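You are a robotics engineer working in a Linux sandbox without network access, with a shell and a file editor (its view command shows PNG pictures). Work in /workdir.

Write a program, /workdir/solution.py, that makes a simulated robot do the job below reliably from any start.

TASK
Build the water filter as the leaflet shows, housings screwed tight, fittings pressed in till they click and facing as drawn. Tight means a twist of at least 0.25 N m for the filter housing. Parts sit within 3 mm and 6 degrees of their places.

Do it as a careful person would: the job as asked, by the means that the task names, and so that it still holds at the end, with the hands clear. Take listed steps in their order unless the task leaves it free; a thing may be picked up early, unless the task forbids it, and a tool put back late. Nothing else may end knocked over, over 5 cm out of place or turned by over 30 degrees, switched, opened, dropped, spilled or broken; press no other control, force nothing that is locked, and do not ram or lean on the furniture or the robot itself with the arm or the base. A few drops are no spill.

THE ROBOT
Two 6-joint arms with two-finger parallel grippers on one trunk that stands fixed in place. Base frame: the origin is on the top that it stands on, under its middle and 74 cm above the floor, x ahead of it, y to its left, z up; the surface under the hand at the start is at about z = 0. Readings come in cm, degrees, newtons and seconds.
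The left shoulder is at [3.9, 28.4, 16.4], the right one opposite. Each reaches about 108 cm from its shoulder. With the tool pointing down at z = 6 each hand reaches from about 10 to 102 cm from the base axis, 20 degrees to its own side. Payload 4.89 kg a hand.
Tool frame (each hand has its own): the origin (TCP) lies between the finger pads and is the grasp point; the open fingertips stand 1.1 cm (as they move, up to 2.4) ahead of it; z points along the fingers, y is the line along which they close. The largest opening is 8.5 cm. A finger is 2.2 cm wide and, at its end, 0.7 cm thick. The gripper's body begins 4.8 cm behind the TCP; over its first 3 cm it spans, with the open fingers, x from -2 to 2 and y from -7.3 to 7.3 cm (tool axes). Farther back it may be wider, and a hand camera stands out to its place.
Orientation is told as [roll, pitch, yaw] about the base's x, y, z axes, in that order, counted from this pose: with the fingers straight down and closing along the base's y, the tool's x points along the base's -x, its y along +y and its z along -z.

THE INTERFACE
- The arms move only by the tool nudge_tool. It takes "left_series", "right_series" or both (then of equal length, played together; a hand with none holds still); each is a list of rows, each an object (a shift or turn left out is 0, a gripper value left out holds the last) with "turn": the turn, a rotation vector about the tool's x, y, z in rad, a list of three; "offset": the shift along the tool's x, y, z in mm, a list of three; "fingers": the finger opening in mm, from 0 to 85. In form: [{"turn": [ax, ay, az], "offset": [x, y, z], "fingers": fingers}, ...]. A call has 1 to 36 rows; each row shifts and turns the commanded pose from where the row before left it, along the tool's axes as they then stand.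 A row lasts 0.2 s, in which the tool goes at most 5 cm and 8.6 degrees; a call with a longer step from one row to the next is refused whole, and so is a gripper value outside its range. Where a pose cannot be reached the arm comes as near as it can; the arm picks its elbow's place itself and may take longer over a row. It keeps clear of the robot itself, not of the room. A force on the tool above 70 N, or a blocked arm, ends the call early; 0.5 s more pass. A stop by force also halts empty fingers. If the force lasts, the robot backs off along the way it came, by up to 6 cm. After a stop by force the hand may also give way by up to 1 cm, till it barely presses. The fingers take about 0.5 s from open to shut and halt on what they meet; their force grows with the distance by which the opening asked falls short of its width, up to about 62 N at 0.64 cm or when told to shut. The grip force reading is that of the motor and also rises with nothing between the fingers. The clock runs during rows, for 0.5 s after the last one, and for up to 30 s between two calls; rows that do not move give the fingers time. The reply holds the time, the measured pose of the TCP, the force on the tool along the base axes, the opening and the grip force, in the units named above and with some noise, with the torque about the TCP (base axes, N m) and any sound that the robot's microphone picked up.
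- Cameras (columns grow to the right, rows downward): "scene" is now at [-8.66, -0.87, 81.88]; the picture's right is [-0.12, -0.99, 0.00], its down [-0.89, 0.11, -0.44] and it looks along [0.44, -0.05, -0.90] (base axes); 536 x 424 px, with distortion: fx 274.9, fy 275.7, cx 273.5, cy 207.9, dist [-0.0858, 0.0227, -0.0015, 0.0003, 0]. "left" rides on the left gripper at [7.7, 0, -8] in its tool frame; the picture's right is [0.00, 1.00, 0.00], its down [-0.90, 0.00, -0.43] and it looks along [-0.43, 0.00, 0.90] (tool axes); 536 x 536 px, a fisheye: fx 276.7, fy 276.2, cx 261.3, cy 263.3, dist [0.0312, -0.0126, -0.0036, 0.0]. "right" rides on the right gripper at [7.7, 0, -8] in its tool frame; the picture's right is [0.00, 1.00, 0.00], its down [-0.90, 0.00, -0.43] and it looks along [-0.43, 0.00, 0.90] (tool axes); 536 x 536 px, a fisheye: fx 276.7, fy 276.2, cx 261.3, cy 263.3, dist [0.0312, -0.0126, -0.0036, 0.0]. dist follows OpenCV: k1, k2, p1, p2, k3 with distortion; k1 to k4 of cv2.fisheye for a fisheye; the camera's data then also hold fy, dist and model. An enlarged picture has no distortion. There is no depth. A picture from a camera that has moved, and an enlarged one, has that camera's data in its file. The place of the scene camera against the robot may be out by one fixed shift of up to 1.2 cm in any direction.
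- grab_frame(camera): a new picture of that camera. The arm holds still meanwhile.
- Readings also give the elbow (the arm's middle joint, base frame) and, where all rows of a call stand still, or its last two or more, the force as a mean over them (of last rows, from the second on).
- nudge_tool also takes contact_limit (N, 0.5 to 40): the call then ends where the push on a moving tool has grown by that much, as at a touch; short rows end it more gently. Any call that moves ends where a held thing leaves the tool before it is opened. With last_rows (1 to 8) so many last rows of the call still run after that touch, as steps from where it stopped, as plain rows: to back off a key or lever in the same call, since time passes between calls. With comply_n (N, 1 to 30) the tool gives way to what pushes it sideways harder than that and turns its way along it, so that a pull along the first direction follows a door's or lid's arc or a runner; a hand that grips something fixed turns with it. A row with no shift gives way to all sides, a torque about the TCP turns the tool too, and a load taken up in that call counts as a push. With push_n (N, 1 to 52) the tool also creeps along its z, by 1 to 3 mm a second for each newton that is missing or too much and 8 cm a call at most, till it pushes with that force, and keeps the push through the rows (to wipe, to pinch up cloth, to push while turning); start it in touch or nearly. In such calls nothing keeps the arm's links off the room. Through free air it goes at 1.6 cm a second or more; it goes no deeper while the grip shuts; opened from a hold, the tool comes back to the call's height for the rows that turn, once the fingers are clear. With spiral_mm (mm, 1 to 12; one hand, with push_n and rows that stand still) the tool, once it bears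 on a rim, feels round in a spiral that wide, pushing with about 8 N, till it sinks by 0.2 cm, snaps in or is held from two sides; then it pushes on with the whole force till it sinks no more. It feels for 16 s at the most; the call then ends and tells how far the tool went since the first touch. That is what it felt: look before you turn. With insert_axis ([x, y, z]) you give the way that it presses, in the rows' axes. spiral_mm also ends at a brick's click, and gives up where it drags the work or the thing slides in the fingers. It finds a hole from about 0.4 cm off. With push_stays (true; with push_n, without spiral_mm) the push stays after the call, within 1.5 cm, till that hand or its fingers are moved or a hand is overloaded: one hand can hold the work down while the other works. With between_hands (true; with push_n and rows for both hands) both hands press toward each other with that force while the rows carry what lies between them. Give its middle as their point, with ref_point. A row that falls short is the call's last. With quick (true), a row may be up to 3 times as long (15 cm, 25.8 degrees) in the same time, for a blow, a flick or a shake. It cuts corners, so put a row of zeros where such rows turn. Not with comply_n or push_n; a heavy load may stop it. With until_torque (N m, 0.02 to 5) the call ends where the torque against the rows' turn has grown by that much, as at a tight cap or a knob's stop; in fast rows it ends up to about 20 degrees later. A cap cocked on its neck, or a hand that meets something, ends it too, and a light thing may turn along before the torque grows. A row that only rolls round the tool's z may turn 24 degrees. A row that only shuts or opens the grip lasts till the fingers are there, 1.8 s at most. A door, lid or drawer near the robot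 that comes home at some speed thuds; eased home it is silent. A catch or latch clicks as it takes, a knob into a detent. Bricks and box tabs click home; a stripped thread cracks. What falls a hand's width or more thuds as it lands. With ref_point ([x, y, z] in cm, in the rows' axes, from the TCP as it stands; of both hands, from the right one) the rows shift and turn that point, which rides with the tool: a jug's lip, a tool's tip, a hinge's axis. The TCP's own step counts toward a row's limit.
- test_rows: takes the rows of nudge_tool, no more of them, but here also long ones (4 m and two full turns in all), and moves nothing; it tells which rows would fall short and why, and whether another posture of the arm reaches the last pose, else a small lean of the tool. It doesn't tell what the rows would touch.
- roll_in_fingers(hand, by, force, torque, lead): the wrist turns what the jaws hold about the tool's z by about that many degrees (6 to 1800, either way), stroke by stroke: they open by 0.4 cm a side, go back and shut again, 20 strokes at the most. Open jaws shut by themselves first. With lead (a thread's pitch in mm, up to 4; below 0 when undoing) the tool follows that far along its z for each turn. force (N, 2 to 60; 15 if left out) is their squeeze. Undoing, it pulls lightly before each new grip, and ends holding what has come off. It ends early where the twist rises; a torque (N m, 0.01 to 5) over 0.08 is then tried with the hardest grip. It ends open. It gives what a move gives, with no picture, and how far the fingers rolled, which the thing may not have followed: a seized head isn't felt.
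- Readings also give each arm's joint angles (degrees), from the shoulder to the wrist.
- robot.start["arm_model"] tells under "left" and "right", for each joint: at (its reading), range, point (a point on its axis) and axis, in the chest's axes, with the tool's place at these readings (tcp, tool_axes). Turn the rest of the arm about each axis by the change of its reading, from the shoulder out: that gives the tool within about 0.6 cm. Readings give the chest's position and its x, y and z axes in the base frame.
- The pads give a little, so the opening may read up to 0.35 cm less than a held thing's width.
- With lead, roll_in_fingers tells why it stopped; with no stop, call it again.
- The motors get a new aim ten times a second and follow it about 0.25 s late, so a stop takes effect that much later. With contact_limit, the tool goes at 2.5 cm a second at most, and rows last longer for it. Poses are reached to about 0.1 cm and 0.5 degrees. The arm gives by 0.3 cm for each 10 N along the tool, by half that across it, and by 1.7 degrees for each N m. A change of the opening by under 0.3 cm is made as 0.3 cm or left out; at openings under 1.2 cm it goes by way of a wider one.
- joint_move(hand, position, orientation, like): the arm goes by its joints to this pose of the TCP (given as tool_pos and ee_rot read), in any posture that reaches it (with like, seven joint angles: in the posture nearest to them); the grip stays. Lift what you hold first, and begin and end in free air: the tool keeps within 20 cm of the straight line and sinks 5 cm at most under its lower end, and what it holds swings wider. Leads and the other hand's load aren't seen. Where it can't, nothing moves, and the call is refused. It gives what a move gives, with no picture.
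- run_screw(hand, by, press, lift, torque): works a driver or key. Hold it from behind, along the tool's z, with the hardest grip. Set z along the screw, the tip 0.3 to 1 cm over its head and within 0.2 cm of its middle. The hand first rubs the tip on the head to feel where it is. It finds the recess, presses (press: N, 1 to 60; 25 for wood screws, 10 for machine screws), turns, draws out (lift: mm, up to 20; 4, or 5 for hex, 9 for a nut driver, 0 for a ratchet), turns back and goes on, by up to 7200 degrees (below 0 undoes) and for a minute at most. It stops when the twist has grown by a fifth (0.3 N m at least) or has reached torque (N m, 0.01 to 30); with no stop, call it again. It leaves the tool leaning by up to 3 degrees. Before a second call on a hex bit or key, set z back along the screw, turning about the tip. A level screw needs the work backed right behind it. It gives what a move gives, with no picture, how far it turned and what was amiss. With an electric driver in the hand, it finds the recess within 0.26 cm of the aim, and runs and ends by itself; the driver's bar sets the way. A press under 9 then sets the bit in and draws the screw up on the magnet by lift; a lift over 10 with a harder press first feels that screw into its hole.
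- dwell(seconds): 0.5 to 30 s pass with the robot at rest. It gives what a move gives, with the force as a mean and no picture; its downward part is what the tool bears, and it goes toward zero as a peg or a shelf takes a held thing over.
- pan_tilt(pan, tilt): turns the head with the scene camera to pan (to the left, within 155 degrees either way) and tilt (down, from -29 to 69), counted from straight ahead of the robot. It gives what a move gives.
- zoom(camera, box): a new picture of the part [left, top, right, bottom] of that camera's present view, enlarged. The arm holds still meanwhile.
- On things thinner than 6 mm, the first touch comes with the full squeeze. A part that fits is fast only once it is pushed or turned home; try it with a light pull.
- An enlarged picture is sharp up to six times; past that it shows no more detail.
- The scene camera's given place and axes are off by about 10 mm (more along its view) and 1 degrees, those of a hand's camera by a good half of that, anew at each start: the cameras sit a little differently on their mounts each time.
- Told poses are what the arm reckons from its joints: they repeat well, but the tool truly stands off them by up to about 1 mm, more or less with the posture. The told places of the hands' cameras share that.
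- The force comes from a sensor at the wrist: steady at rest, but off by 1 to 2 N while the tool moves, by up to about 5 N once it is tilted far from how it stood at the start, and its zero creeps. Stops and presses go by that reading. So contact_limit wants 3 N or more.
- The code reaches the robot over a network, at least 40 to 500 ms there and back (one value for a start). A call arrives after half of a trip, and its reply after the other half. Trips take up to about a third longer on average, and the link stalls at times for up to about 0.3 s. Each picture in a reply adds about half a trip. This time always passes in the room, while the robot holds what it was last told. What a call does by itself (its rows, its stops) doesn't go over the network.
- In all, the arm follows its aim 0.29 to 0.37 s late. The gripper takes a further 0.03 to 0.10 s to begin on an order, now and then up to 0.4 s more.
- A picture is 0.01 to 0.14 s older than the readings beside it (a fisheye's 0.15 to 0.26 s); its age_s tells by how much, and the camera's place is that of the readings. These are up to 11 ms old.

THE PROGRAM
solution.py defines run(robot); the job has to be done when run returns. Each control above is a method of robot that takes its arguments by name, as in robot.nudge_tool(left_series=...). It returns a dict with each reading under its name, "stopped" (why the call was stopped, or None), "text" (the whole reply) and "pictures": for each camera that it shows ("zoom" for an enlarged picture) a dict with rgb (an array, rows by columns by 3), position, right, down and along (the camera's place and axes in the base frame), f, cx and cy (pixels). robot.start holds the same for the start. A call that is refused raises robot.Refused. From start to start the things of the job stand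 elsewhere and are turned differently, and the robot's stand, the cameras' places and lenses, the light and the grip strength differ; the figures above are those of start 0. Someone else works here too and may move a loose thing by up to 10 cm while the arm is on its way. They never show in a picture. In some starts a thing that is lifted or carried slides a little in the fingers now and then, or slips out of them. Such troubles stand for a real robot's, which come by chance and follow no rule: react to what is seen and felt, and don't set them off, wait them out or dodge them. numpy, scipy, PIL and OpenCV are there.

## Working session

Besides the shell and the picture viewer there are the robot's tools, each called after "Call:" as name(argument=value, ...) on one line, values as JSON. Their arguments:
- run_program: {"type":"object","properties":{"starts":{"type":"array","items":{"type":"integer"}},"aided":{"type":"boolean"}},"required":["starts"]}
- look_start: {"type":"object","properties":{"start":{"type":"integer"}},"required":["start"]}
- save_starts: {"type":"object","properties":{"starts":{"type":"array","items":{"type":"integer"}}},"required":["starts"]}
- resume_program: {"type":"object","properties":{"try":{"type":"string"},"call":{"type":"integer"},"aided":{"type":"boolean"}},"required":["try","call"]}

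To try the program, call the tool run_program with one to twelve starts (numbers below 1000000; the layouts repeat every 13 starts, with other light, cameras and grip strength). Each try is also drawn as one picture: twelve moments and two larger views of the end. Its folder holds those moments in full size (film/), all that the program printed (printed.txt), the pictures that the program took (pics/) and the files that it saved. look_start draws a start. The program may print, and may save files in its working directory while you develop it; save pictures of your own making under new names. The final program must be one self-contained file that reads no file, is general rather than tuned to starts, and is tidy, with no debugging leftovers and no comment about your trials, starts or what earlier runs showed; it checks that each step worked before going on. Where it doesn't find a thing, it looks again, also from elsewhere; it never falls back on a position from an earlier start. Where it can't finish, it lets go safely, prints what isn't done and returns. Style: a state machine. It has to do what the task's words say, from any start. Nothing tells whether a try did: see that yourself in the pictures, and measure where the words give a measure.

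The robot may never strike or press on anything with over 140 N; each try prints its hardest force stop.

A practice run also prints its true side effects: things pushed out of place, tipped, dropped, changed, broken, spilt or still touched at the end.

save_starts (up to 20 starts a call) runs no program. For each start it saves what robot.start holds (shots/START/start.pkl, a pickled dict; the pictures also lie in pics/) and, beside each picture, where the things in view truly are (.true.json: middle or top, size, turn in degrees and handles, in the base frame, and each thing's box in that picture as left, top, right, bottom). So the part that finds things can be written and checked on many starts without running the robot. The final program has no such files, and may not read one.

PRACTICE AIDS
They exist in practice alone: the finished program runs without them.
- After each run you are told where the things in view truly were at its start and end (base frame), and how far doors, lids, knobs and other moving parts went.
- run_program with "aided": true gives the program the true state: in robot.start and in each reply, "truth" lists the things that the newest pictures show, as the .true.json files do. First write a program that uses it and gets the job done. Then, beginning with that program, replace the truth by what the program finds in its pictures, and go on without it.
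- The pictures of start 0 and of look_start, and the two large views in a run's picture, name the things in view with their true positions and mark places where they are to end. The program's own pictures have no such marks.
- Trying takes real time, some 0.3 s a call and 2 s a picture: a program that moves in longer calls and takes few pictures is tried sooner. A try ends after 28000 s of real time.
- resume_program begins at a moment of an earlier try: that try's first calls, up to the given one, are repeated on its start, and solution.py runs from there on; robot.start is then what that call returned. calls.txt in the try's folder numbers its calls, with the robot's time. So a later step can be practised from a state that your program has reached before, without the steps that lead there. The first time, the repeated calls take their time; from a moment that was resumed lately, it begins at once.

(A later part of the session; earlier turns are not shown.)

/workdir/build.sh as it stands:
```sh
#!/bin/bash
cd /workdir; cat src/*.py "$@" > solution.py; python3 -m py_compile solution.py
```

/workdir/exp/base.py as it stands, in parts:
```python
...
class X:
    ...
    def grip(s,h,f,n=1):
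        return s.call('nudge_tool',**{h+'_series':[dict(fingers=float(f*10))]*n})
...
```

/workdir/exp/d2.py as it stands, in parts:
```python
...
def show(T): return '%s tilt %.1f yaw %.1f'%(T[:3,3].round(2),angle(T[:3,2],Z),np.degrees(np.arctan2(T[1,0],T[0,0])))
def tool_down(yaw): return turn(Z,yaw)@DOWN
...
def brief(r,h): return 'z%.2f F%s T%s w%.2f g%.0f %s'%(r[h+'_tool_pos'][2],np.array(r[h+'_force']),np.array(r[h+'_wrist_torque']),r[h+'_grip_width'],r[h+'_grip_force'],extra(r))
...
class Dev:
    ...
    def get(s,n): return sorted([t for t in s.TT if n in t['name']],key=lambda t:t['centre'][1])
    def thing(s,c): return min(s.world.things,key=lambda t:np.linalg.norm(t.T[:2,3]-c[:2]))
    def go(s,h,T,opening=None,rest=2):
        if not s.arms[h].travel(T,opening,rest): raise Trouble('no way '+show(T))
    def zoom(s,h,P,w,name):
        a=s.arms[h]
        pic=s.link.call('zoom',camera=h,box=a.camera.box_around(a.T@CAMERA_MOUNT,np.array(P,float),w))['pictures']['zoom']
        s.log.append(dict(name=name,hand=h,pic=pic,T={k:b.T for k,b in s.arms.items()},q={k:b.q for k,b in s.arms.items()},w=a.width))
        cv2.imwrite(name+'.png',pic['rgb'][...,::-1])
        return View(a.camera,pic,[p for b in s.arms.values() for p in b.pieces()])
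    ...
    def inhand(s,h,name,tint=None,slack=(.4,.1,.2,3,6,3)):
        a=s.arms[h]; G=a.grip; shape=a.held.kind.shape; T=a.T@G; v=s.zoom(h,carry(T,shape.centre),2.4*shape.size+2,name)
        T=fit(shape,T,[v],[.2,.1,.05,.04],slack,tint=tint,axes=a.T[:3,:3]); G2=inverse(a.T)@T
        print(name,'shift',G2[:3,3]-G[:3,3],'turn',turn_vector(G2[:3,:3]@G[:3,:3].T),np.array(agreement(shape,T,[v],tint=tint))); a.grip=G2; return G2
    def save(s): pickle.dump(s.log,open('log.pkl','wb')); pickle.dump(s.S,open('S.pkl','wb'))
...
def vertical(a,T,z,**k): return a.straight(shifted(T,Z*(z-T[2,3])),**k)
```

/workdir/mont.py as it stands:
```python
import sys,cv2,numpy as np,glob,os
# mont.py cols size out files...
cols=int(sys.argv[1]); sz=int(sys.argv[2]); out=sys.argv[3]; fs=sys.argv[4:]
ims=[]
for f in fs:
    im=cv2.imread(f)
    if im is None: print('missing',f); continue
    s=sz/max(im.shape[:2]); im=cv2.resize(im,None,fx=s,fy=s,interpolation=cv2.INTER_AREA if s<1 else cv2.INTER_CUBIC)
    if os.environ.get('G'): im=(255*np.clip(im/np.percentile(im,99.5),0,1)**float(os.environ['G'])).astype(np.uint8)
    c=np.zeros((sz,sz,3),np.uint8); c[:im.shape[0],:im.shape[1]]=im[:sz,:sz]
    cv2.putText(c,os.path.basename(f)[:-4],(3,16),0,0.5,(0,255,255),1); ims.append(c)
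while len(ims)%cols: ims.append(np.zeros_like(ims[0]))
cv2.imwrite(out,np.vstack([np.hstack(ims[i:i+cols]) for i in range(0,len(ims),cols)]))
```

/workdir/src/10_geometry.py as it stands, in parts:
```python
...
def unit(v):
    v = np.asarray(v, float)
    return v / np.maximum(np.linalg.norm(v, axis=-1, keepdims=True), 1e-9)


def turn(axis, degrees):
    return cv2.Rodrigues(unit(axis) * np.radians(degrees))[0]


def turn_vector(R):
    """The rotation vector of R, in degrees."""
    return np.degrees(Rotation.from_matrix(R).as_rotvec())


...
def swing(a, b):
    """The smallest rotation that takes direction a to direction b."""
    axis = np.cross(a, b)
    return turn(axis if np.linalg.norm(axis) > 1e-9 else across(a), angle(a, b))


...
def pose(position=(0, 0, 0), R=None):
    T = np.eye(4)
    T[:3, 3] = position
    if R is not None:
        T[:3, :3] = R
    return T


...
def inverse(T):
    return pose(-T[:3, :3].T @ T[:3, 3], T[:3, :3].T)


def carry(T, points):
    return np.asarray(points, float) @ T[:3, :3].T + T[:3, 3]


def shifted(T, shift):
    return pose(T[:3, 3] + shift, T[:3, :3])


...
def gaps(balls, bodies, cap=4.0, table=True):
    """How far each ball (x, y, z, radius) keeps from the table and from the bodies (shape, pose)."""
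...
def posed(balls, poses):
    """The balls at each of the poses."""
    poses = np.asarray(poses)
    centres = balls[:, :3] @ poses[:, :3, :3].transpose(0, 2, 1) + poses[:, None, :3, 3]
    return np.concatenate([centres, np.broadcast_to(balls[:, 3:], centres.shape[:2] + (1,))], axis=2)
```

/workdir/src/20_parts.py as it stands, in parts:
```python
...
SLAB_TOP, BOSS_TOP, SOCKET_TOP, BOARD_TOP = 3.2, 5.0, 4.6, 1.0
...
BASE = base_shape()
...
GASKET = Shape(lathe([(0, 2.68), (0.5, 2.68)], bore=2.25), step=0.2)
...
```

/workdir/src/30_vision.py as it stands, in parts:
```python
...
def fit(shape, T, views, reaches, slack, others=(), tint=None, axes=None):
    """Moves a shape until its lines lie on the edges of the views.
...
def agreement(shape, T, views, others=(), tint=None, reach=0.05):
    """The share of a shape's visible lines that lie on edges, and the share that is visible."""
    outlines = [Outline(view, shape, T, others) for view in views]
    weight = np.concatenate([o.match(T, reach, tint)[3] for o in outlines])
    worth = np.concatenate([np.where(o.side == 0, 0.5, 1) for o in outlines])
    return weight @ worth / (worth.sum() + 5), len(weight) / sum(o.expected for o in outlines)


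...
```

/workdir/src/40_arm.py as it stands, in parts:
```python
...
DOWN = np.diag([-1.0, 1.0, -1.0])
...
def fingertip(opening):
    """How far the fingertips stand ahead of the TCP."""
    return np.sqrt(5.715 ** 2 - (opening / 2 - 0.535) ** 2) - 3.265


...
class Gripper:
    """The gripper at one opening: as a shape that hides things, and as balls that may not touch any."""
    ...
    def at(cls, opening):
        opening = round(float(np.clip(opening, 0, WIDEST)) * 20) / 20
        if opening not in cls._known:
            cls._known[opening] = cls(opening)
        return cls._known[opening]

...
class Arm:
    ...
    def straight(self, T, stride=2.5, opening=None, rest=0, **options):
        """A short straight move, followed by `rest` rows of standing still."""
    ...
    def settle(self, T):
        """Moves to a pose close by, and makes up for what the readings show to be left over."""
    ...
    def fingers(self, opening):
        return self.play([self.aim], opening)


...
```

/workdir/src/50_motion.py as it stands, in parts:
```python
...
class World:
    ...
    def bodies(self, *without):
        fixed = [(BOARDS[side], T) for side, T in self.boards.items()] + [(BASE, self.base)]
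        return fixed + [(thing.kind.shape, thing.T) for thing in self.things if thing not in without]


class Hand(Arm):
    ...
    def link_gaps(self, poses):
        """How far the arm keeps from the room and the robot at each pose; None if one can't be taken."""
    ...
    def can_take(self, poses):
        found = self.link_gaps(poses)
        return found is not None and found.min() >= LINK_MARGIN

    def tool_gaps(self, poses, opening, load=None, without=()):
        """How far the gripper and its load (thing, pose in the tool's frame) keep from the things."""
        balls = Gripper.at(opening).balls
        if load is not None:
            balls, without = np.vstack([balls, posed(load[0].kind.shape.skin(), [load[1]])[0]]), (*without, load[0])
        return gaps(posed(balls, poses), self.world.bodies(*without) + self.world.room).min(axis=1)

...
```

Call:
run_program(starts=[0], aided=true)

```text
start 0: the program ran to its end; ended at 117 s after 80 calls; force stops 0; side effects: none; picture: runs/014_start0/film.png
truly, at the start (base frame, cm): water filter base middle [28.4, -3.1, 2.5], turned 160.0 degrees; red gasket middle [29.2, 36.3, 2.1], turned -90.0 degrees; white filter cartridge middle [44.5, 31.3, 5.3], turned 170.0 degrees; blue cartridge plug middle [50.1, 38.8, 1.4], turned 22.0 degrees; red gasket middle [29.2, 28.5, 2.1], turned -90.0 degrees; black filter cartridge middle [35.3, 30.7, 5.3], turned -177.0 degrees; blue cartridge plug middle [36.7, 24.6, 2.2], turned -139.0 degrees; red gasket middle [29.2, 20.7, 2.1], turned -90.0 degrees; green filter cartridge middle [39.7, 36.6, 5.3], turned 101.0 degrees; blue cartridge plug middle [39.3, 18.1, 2.2], turned -30.0 degrees; spout collar middle [29.2, -43.0, 2.3],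 turned -90.0 degrees; filter housing middle [44.8, -27.1, 6.0], turned -90.0 degrees; filter housing middle [44.8, -35.5, 6.0], turned -90.0 degrees; filter housing middle [46.2, -45.3, 3.7], turned 91.0 degrees; inlet elbow middle [35.5, -22.5, 1.4], turned 94.0 degrees; pressure gauge middle [31.1, -27.9, 1.9], turned 57.0 degrees
truly, at the end (base frame, cm): water filter base middle [28.4, -3.1, 2.5], turned 160.0 degrees; red gasket middle [28.9, 36.4, 2.1], turned -91.0 degrees; white filter cartridge middle [44.2, 31.3, 5.3], turned 170.0 degrees; blue cartridge plug middle [50.4, 38.8, 1.2], turned 16.0 degrees; red gasket middle [28.8, 28.6, 2.1], turned -91.0 degrees; black filter cartridge middle [35.0, 30.8, 5.3], turned -179.0 degrees; blue cartridge plug middle [36.3, 24.6, 2.2], turned -139.0 degrees; red gasket middle [28.5, -2.9, 4.7], turned -141.0 degrees; green filter cartridge middle [39.5, 36.7, 5.3], turned 101.0 degrees; blue cartridge plug middle [38.8, 18.1, 2.2], turned -31.0 degrees; spout collar middle [29.2, -43.0, 2.3], turned -90.0 degrees; filter housing middle [44.8, -27.1, 6.0], turned -90.0 degrees; filter housing middle [44.8, -35.5, 6.0], turned -90.0 degrees; filter housing middle [46.2, -45.3, 3.7], turned 91.0 degrees; inlet elbow middle [35.5, -22.5, 1.4], turned 94.0 degrees; pressure gauge middle [31.1, -27.9, 1.9], turned 57.0 degrees
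close 5.1 z3.35 F[-0.1  0.   0.1] T[ 0.   -0.01  0.  ] w5.15 g0 
z3.36 F[0.  0.2 0. ] T[-0.02  0.    0.  ] w5.21 g0 
lift z3.65 F[ 0.3  0.  -0.1] T[-0.01  0.02 -0.02] w5.15 g0 
lift z4.53 F[-0.1  0.4 -0.2] T[-0.06 -0.01  0.  ] w5.12 g0 
close 4.6 z3.34 F[ 0.5 -0.1  0.1] T[0.02 0.06 0.01] w4.69 g1 
z3.34 F[0.2 0.  0. ] T[-0.01  0.03  0.  ] w4.69 g2 
lift z3.65 F[-0.1 -0.2 -0.3] T[ 0.02 -0.02 -0.01] w4.69 g1 
lift z4.52 F[-0.1  0.7 -0.6] T[-0.09 -0.01 -0.01] w4.65 g0 
close 4.0 z3.28 F[-1.3  1.3 14.2] T[-0.01 -0.02 -0.01] w3.89 g4 
z3.29 F[-2.1  0.6  7.8] T[-0.03  0.09 -0.02] w3.96 g2 
lift z3.62 F[-0.3  0.2 -0.4] T[-0.04 -0.05 -0.01] w3.89 g2 
lift z4.58 F[-0.5  0.3  2.3] T[0.02 0.06 0.  ] w3.83 g0 
close 3.3 z3.31 F[ 2.  -2.2 23.9] T[0.1  0.16 0.01] w3.63 g25 
z3.31 F[ 3.6 -2.2 22.1] T[-0.01  0.25  0.01] w3.60 g25 
lift z3.32 F[ 3.2 -2.5 15.7] T[ 0.07  0.18 -0.01] w3.60 g25 
lift z3.56 F[ 0.2  0.  -3.6] T[-0.11  0.07 -0.01] w3.60 g24 
[29.21 20.7   1.8 ] tilt 0.0 yaw -0.0
close z4.25 F[ 4.   0.3 17. ] T[ 0.24 -0.15 -0.04] w0.63 g61 
lift z5.65 F[ 0.1  0.1 -0.7] T[-0.01  0.    0.  ] w0.63 g60 
b2 shift [ 0.03 -0.03 -0.05] turn [ 1.89  0.06 -0.02] [0.86 0.74]
b3 shift [-0.02  0.09 -0.04] turn [-0.39  0.2   0.01] [0.84 0.76]
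7.388065183015454 z7.48 F[0.1 0.2 0.5] T[0.02 0.   0.  ] w0.63 g61 stopped in row 7 (left hand): the force on the tool changed by as much as was asked; the commanded pose now lies on the row's line, as far along as the tool got
z7.48 F[0.2 0.2 0.4] T[-0.01  0.03 -0.01] w1.39 g0
```

```bash
cd /workdir; R=$(ls -d runs/* | tail -1); G=0.7 python3 mont.py 6 268 v/a.png $R/a*.png $R/b*.png
```

```text
(no output)
```

View /workdir/v/a.png

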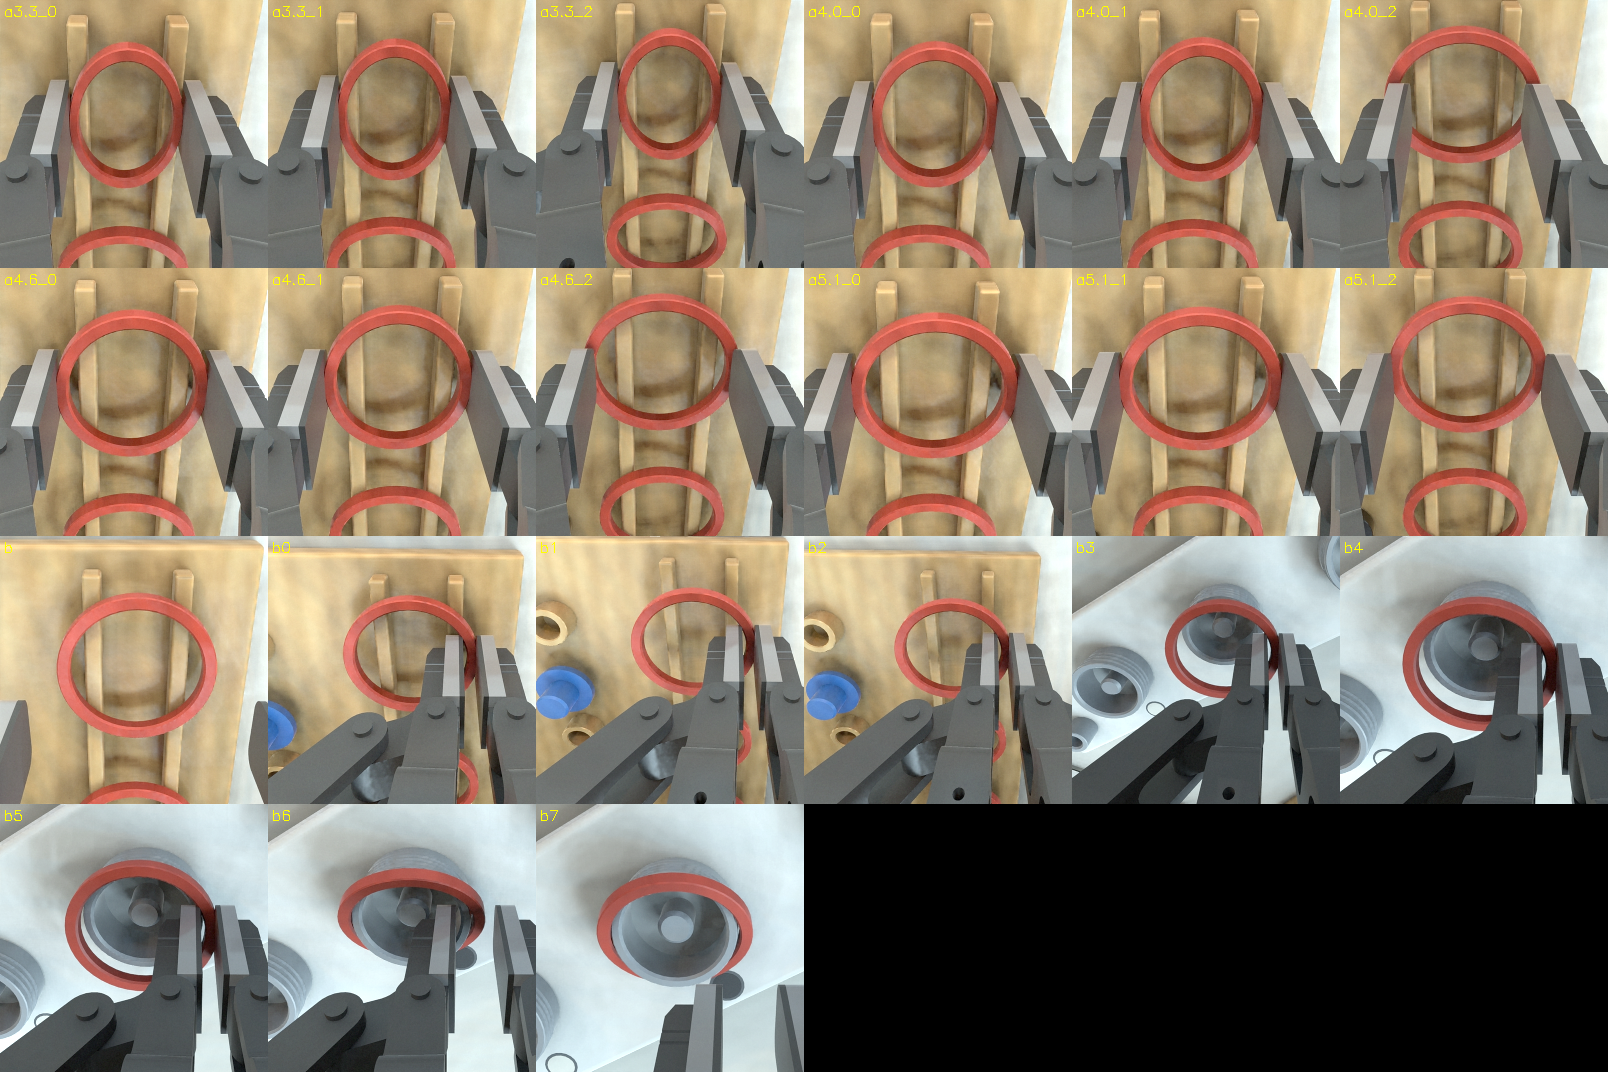

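```bash
cd /workdir
cat >> exp/d2.py <<'E'
def relfit(d,h,Q,name,tint=None,slack=(.3,.15,.2,4,6,4),w=13):
    a=d.arms[h]; shape=a.held.kind.shape; T=a.T@a.grip; v=d.zoom(h,carry(d.world.base,Q)+Z*1.5,w,name); B0=d.world.base
    oth=[(t.kind.shape,t.T) for t in d.world.things if t is not a.held]
    T2=fit(shape,T,[v],[.15,.08,.05,.03],slack,tint=tint,axes=a.T[:3,:3]); a.grip=inverse(a.T)@T2
    B=d.world.base=fit(BASE,B0,[v],[.15,.08,.05,.03],(.3,.3,.2,.3,.3,1),others=oth+[(shape,T2)])
    print(name,'part',a.T[:3,:3].T@(T2[:3,3]-T[:3,3]),turn_vector(a.T[:3,:3].T@T2[:3,:3]@T[:3,:3].T@a.T[:3,:3]),'%.2f'%agreement(shape,T2,[v],tint=tint)[0],'base',carry(B,Q)-carry(B0,Q),'%.2f'%agreement(BASE,B,[v],oth+[(shape,T2)])[0],'rel',carry(inverse(B),T2[:3,3])-Q)
def aim_part(a,goal):
    T=a.aim@a.grip; T2=pose(goal[:3,3],swing(T[:3,2],goal[:3,2])@T[:3,:3]); return T2@inverse(a.grip)
E
cat > exp/e9.py <<'E'
def run(robot):
    d=Dev(robot,0,'/workdir/runs/013_start0/S.pkl'); h='left'; a=d.arms[h]
    d.go('right',pose([40,-42,40],DOWN)); d.world.base=d.S['Bleft']
    for i,(x,depth,tilt) in enumerate([(-8.5,.22,0),(0,.33,5),(8.5,.3,0)]):
        g=d.get('gasket')[i]; th=d.thing(g['centre']); T=th.T
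        C=[]
        for yaw in range(-180,180,15):
            for s in(-1,1):
                R=tool_down(yaw); P=pose(T[:3,3]+s*2.4*R[:,1]+Z*(.5-depth+fingertip(.6)),R); ps=[P,shifted(P,Z*3)]
                if a.can_take(ps): C.append((min(a.tool_gaps(ps,1.6,without=[th]).min(),.25)+min(a.link_gaps(ps).min(),3)*.01+.1*min(1.5,gaps(posed(Gripper.at(1.6).balls[Gripper.at(1.6).balls[:,3]>0],ps),d.world.bodies(th)).min())-abs(yaw-40)*1e-4,yaw,s))
        _,yaw,s=max(C); print('gasket',i,max(C)); R=tool_down(yaw); grasp=lambda T: pose(T[:3,3]+s*2.4*R[:,1]+Z*(.5-depth+fingertip(.6)),R)
        d.go(h,shifted(grasp(T),Z*2.5),1.6)
        v=d.zoom(h,T[:3,3],9,f'p{i}'); T=th.T=fit(GASKET,T,[v],[.25,.12,.06,.03],(.5,.5,.2,.3,.3,.1),tint=(1,-1,0)); print(show(T)); P=grasp(T)
        a.settle(shifted(P,Z*.6)); a.straight(P,rest=1); print('close',brief(a.fingers(0),h)); a.held=th; a.grip=inverse(a.T)@T
        print('lift',brief(vertical(a,P,P[2,3]+2,rest=2),h)); d.inhand(h,f'h{i}',(1,-1,0),slack=(.3,.3,.2,6,6,6)); print('bite',fingertip(.6)-(a.grip[2,3]-.5))
        Q=np.array([x,0,BOSS_TOP]); G=a.grip; R=tool_down(40); d.go(h,pose(carry(d.world.base,Q)+Z*1.5-R@G[:3,3],R))
        relfit(d,h,Q,f'r{i}',(1,-1,0))
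        def goal(z,off=0):
            far=unit((a.aim@a.grip)[:3,3]-a.aim[:3,3]-Z*((a.aim@a.grip)[2,3]-a.aim[2,3]))
            return aim_part(a,d.world.base@pose(Q+Z*z)@pose(R=d.world.base[:3,:3].T@turn(np.cross(Z,far),tilt)@d.world.base[:3,:3]))
        a.settle(goal(.6)); relfit(d,h,Q,f's{i}',(1,-1,0),slack=(.05,.05,.05,1,1,1)); a.settle(goal(.3))
        r=a.straight(goal(-.7),stride=.1,contact_limit=5); print(brief(r,h)[:70],'ring z',carry(inverse(d.world.base),(a.T@a.grip)[:3,3])-Q); d.zoom(h,carry(d.world.base,Q),9,f't{i}')
        a.fingers(1.4); a.held=None; th.T=d.world.base@pose([x,0,3.2]); vertical(a,a.aim,10,rest=2); d.zoom(h,carry(d.world.base,Q),9,f'u{i}')
    d.save()
E
./build.sh exp/d2.py exp/e9.py
```

```text
(no output)
```

Call:
run_program(starts=[0], aided=true)

```text
start 0: the program ran to its end; ended at 97 s after 72 calls; force stops 0; side effects: none; picture: runs/015_start0/film.png
truly, at the start (base frame, cm): water filter base middle [28.4, -3.1, 2.5], turned 160.0 degrees; red gasket middle [29.2, 36.3, 2.1], turned -90.0 degrees; white filter cartridge middle [44.5, 31.3, 5.3], turned 170.0 degrees; blue cartridge plug middle [50.1, 38.8, 1.4], turned 22.0 degrees; red gasket middle [29.2, 28.5, 2.1], turned -90.0 degrees; black filter cartridge middle [35.3, 30.7, 5.3], turned -177.0 degrees; blue cartridge plug middle [36.7, 24.6, 2.2], turned -139.0 degrees; red gasket middle [29.2, 20.7, 2.1], turned -90.0 degrees; green filter cartridge middle [39.7, 36.6, 5.3], turned 101.0 degrees; blue cartridge plug middle [39.3, 18.1, 2.2], turned -30.0 degrees; spout collar middle [29.2, -43.0, 2.3], turned -90.0 degrees; filter housing middle [44.8, -27.1, 6.0], turned -90.0 degrees; filter housing middle [44.8, -35.5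, 6.0], turned -90.0 degrees; filter housing middle [46.2, -45.3, 3.7], turned 91.0 degrees; inlet elbow middle [35.5, -22.5, 1.4], turned 94.0 degrees; pressure gauge middle [31.1, -27.9, 1.9], turned 57.0 degrees
truly, at the end (base frame, cm): water filter base middle [28.4, -3.1, 2.5], turned 160.0 degrees; red gasket middle [29.2, 36.1, 2.1], turned -89.0 degrees; white filter cartridge middle [44.6, 31.3, 5.3], turned 170.0 degrees; blue cartridge plug middle [50.3, 38.8, 1.2], turned 17.0 degrees; red gasket middle [29.2, 28.5, 2.1], turned -90.0 degrees; black filter cartridge middle [35.3, 30.7, 5.3], turned -177.0 degrees; blue cartridge plug middle [36.8, 24.6, 2.2], turned -139.0 degrees; red gasket middle [29.2, 20.7, 2.1], turned -90.0 degrees; green filter cartridge middle [39.7, 36.6, 5.3], turned 101.0 degrees; blue cartridge plug middle [39.4, 18.1, 2.2], turned -30.0 degrees; spout collar middle [29.2, -43.0, 2.3], turned -90.0 degrees; filter housing middle [44.8, -27.1, 6.0], turned -90.0 degrees; filter housing middle [44.8, -35.5, 6.0], turned -90.0 degrees; filter housing middle [46.2, -45.3, 3.7], turned 91.0 degrees; inlet elbow middle [35.5, -22.5, 1.4], turned 94.0 degrees; pressure gauge middle [31.1, -27.9, 1.9], turned 57.0 degrees
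gasket 0 (0.42950000000000005, 45, 1)
[29.2  20.66  1.88] tilt 0.0 yaw -0.0
close z4.71 F[0.2 0.  2.7] T[-0.02  0.08  0.01] w0.00 g52 
lift z6.64 F[-0.1  0.5 -0.5] T[-0.06 -0.01 -0.02] w0.00 g50 stopped in row 3 (left hand): the held thing left the tool; the commanded pose is now the measured one
h0 shift [-0.03  0.12 -0.  ] turn [ 0.26 -0.77 -0.02] [0.16 0.68]
bite 0.12928955591384517
r0 part [ 0.03 -0.    0.01] [-0.07  0.08  0.  ] 0.13 base [-0.02 -0.1  -0.02] 0.82 rel [ 0.03 -0.04  1.51]
s0 part [0. 0. 0.] [ 0.01 -0.01 -0.  ] 0.12 base [-0.02 -0.01  0.01] 0.82 rel [-0.01 -0.04  0.62]
z7.48 F[0.1 0.2 1.2] T[-0.02  0.04  0.01] w0.00 g50 stopped in row 11  ring z [ 0.07  0.01 -0.35]
gasket 1 (0.42950000000000005, 45, 1)
[29.18 28.49  1.89] tilt 0.0 yaw -0.0
close z4.72 F[-1.  -0.3  6.7] T[-0.05  0.01  0.  ] w0.00 g52 
lift z6.53 F[-0.1 -0.3 -0.7] T[ 0.03 -0.02 -0.01] w0.00 g50 stopped in row 3 (left hand): the held thing left the tool; the commanded pose is now the measured one
h1 shift [0.17 0.13 0.02] turn [ 0.6  -1.66 -0.  ] [0.29 0.71]
bite 0.07628389877426311
r1 part [ 0.04 -0.01 -0.  ] [ 0.03 -0.99 -0.  ] 0.12 base [-0.04  0.02 -0.03] 0.83 rel [-0.02  0.02  1.52]
s1 part [-0.  0. -0.] [-0.  0. -0.] 0.14 base [ 0.02 -0.02 -0.03] 0.83 rel [0.04 0.03 0.65]
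z7.48 F[0. 0. 1.] T[-0.02  0.    0.  ] w0.00 g50 stopped in row 11 (le ring z [-0.    0.01 -0.48]
gasket 2 (0.42750000000000005, 15, -1)
[29.21 36.26  1.9 ] tilt 0.0 yaw -0.0
close z4.71 F[-1.2  0.   6.7] T[-0.07  0.04  0.01] w0.00 g51 
lift z6.53 F[ 0.6 -0.2 -0.5] T[0.02 0.08 0.  ] w0.00 g50 stopped in row 3 (left hand): the held thing left the tool; the commanded pose is now the measured one
h2 shift [-0.02 -0.08  0.03] turn [ 2.47  1.45 -0.04] [0.26 0.64]
bite 0.12262636390627968
r2 part [-0.04 -0.   -0.01] [0.18 0.47 0.  ] 0.11 base [-0.02  0.02  0.04] 0.87 rel [0.01 0.   1.45]
s2 part [ 0. -0.  0.] [-0.   -0.01 -0.  ] 0.14 base [ 0.   -0.01  0.02] 0.87 rel [-0.   -0.02  0.6 ]
z7.45 F[0.4 0.1 0.7] T[0.03 0.03 0.02] w0.00 g50 stopped in row 9 (lef ring z [-0.02 -0.05 -0.22]
```

```bash
cd /workdir; R=$(ls -d runs/* | tail -1); G=0.7 python3 mont.py 5 300 v/a.png $R/[phstu]0.png $R/[phstu]1.png $R/[phstu]2.png
```

```text
(no output)
```

View /workdir/v/a.png

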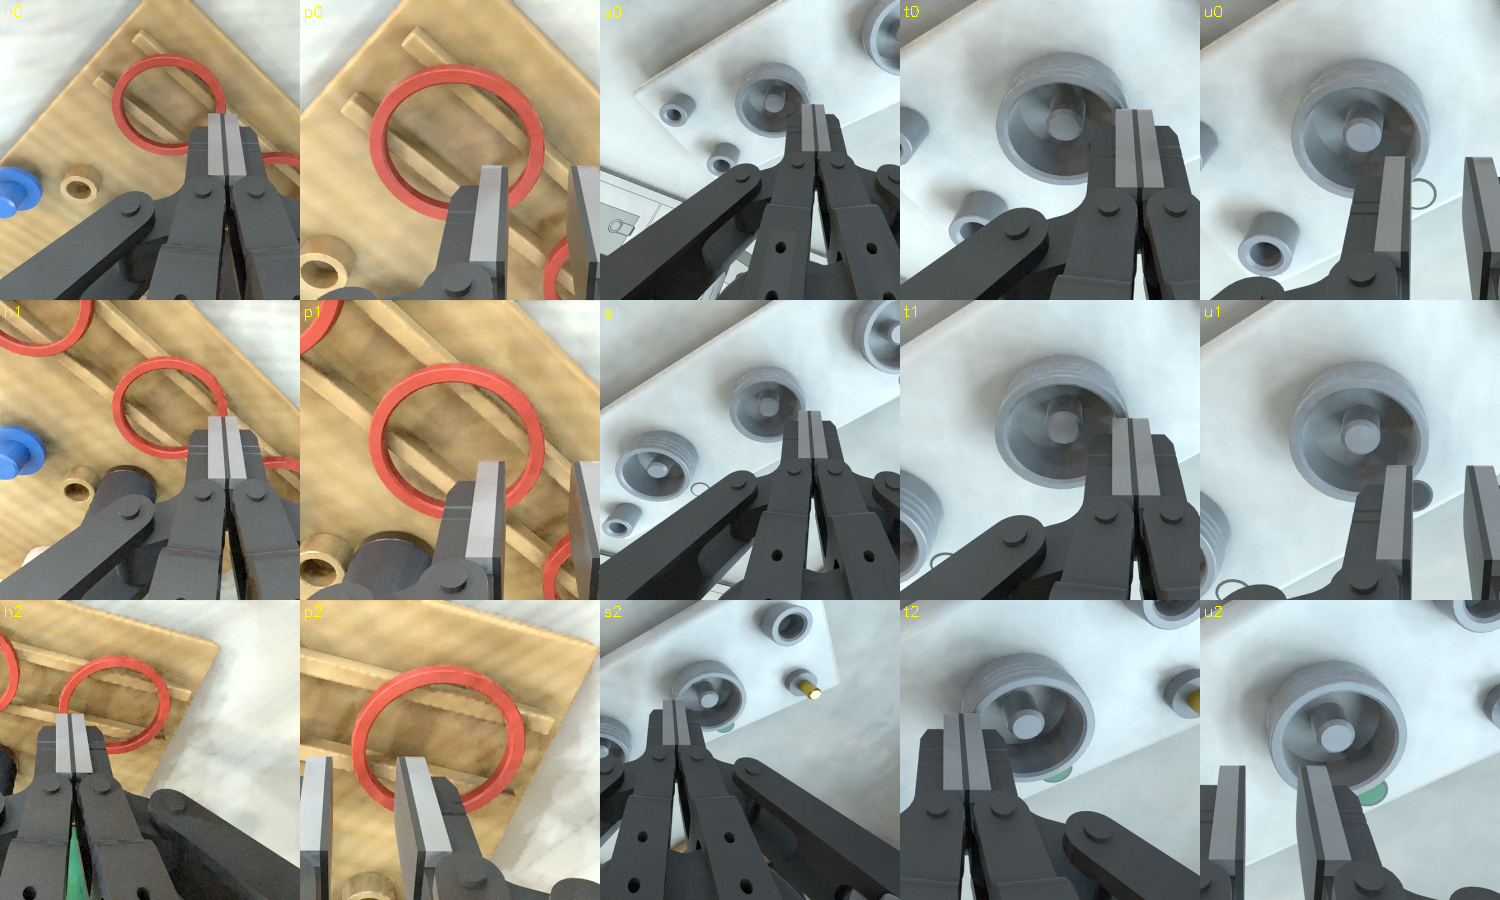

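```bash
cd /workdir && ls . src exp && wc -l src/* exp/* && cat build.sh
```

```text
.:
__pycache__
build.sh
cal11.pkl
cal12.npy
cal12.pkl
exp
m7.py
m7b.py
m7c.py
m7d.py
m7e.py
m7f.py
m7g.py
m7h.py
m7i.py
meas1.py
meas2.py
mk.sh
mont.py
ov.py
pics
rect.py
runs
selfc.py
shots
solution.py
src
start0
tt.py
v

exp:
base.py
d0.py
d1.py
d2.py
e1.py
e2.py
e3.py
e4.py
e5.py
e6.py
e7.py
e8.py
e9.py

src:
00_head.py
10_geometry.py
20_parts.py
30_vision.py
40_arm.py
50_motion.py
   13 src/00_head.py
  223 src/10_geometry.py
   53 src/20_parts.py
  201 src/30_vision.py
  251 src/40_arm.py
  106 src/50_motion.py
   66 exp/base.py
   26 exp/d0.py
   27 exp/d1.py
   60 exp/d2.py
   13 exp/e1.py
   22 exp/e2.py
   32 exp/e3.py
   33 exp/e4.py
    3 exp/e5.py
   18 exp/e6.py
   20 exp/e7.py
   22 exp/e8.py
   24 exp/e9.py
 1213 total
#!/bin/bash
cd /workdir; cat src/*.py "$@" > solution.py; python3 -m py_compile solution.py
```

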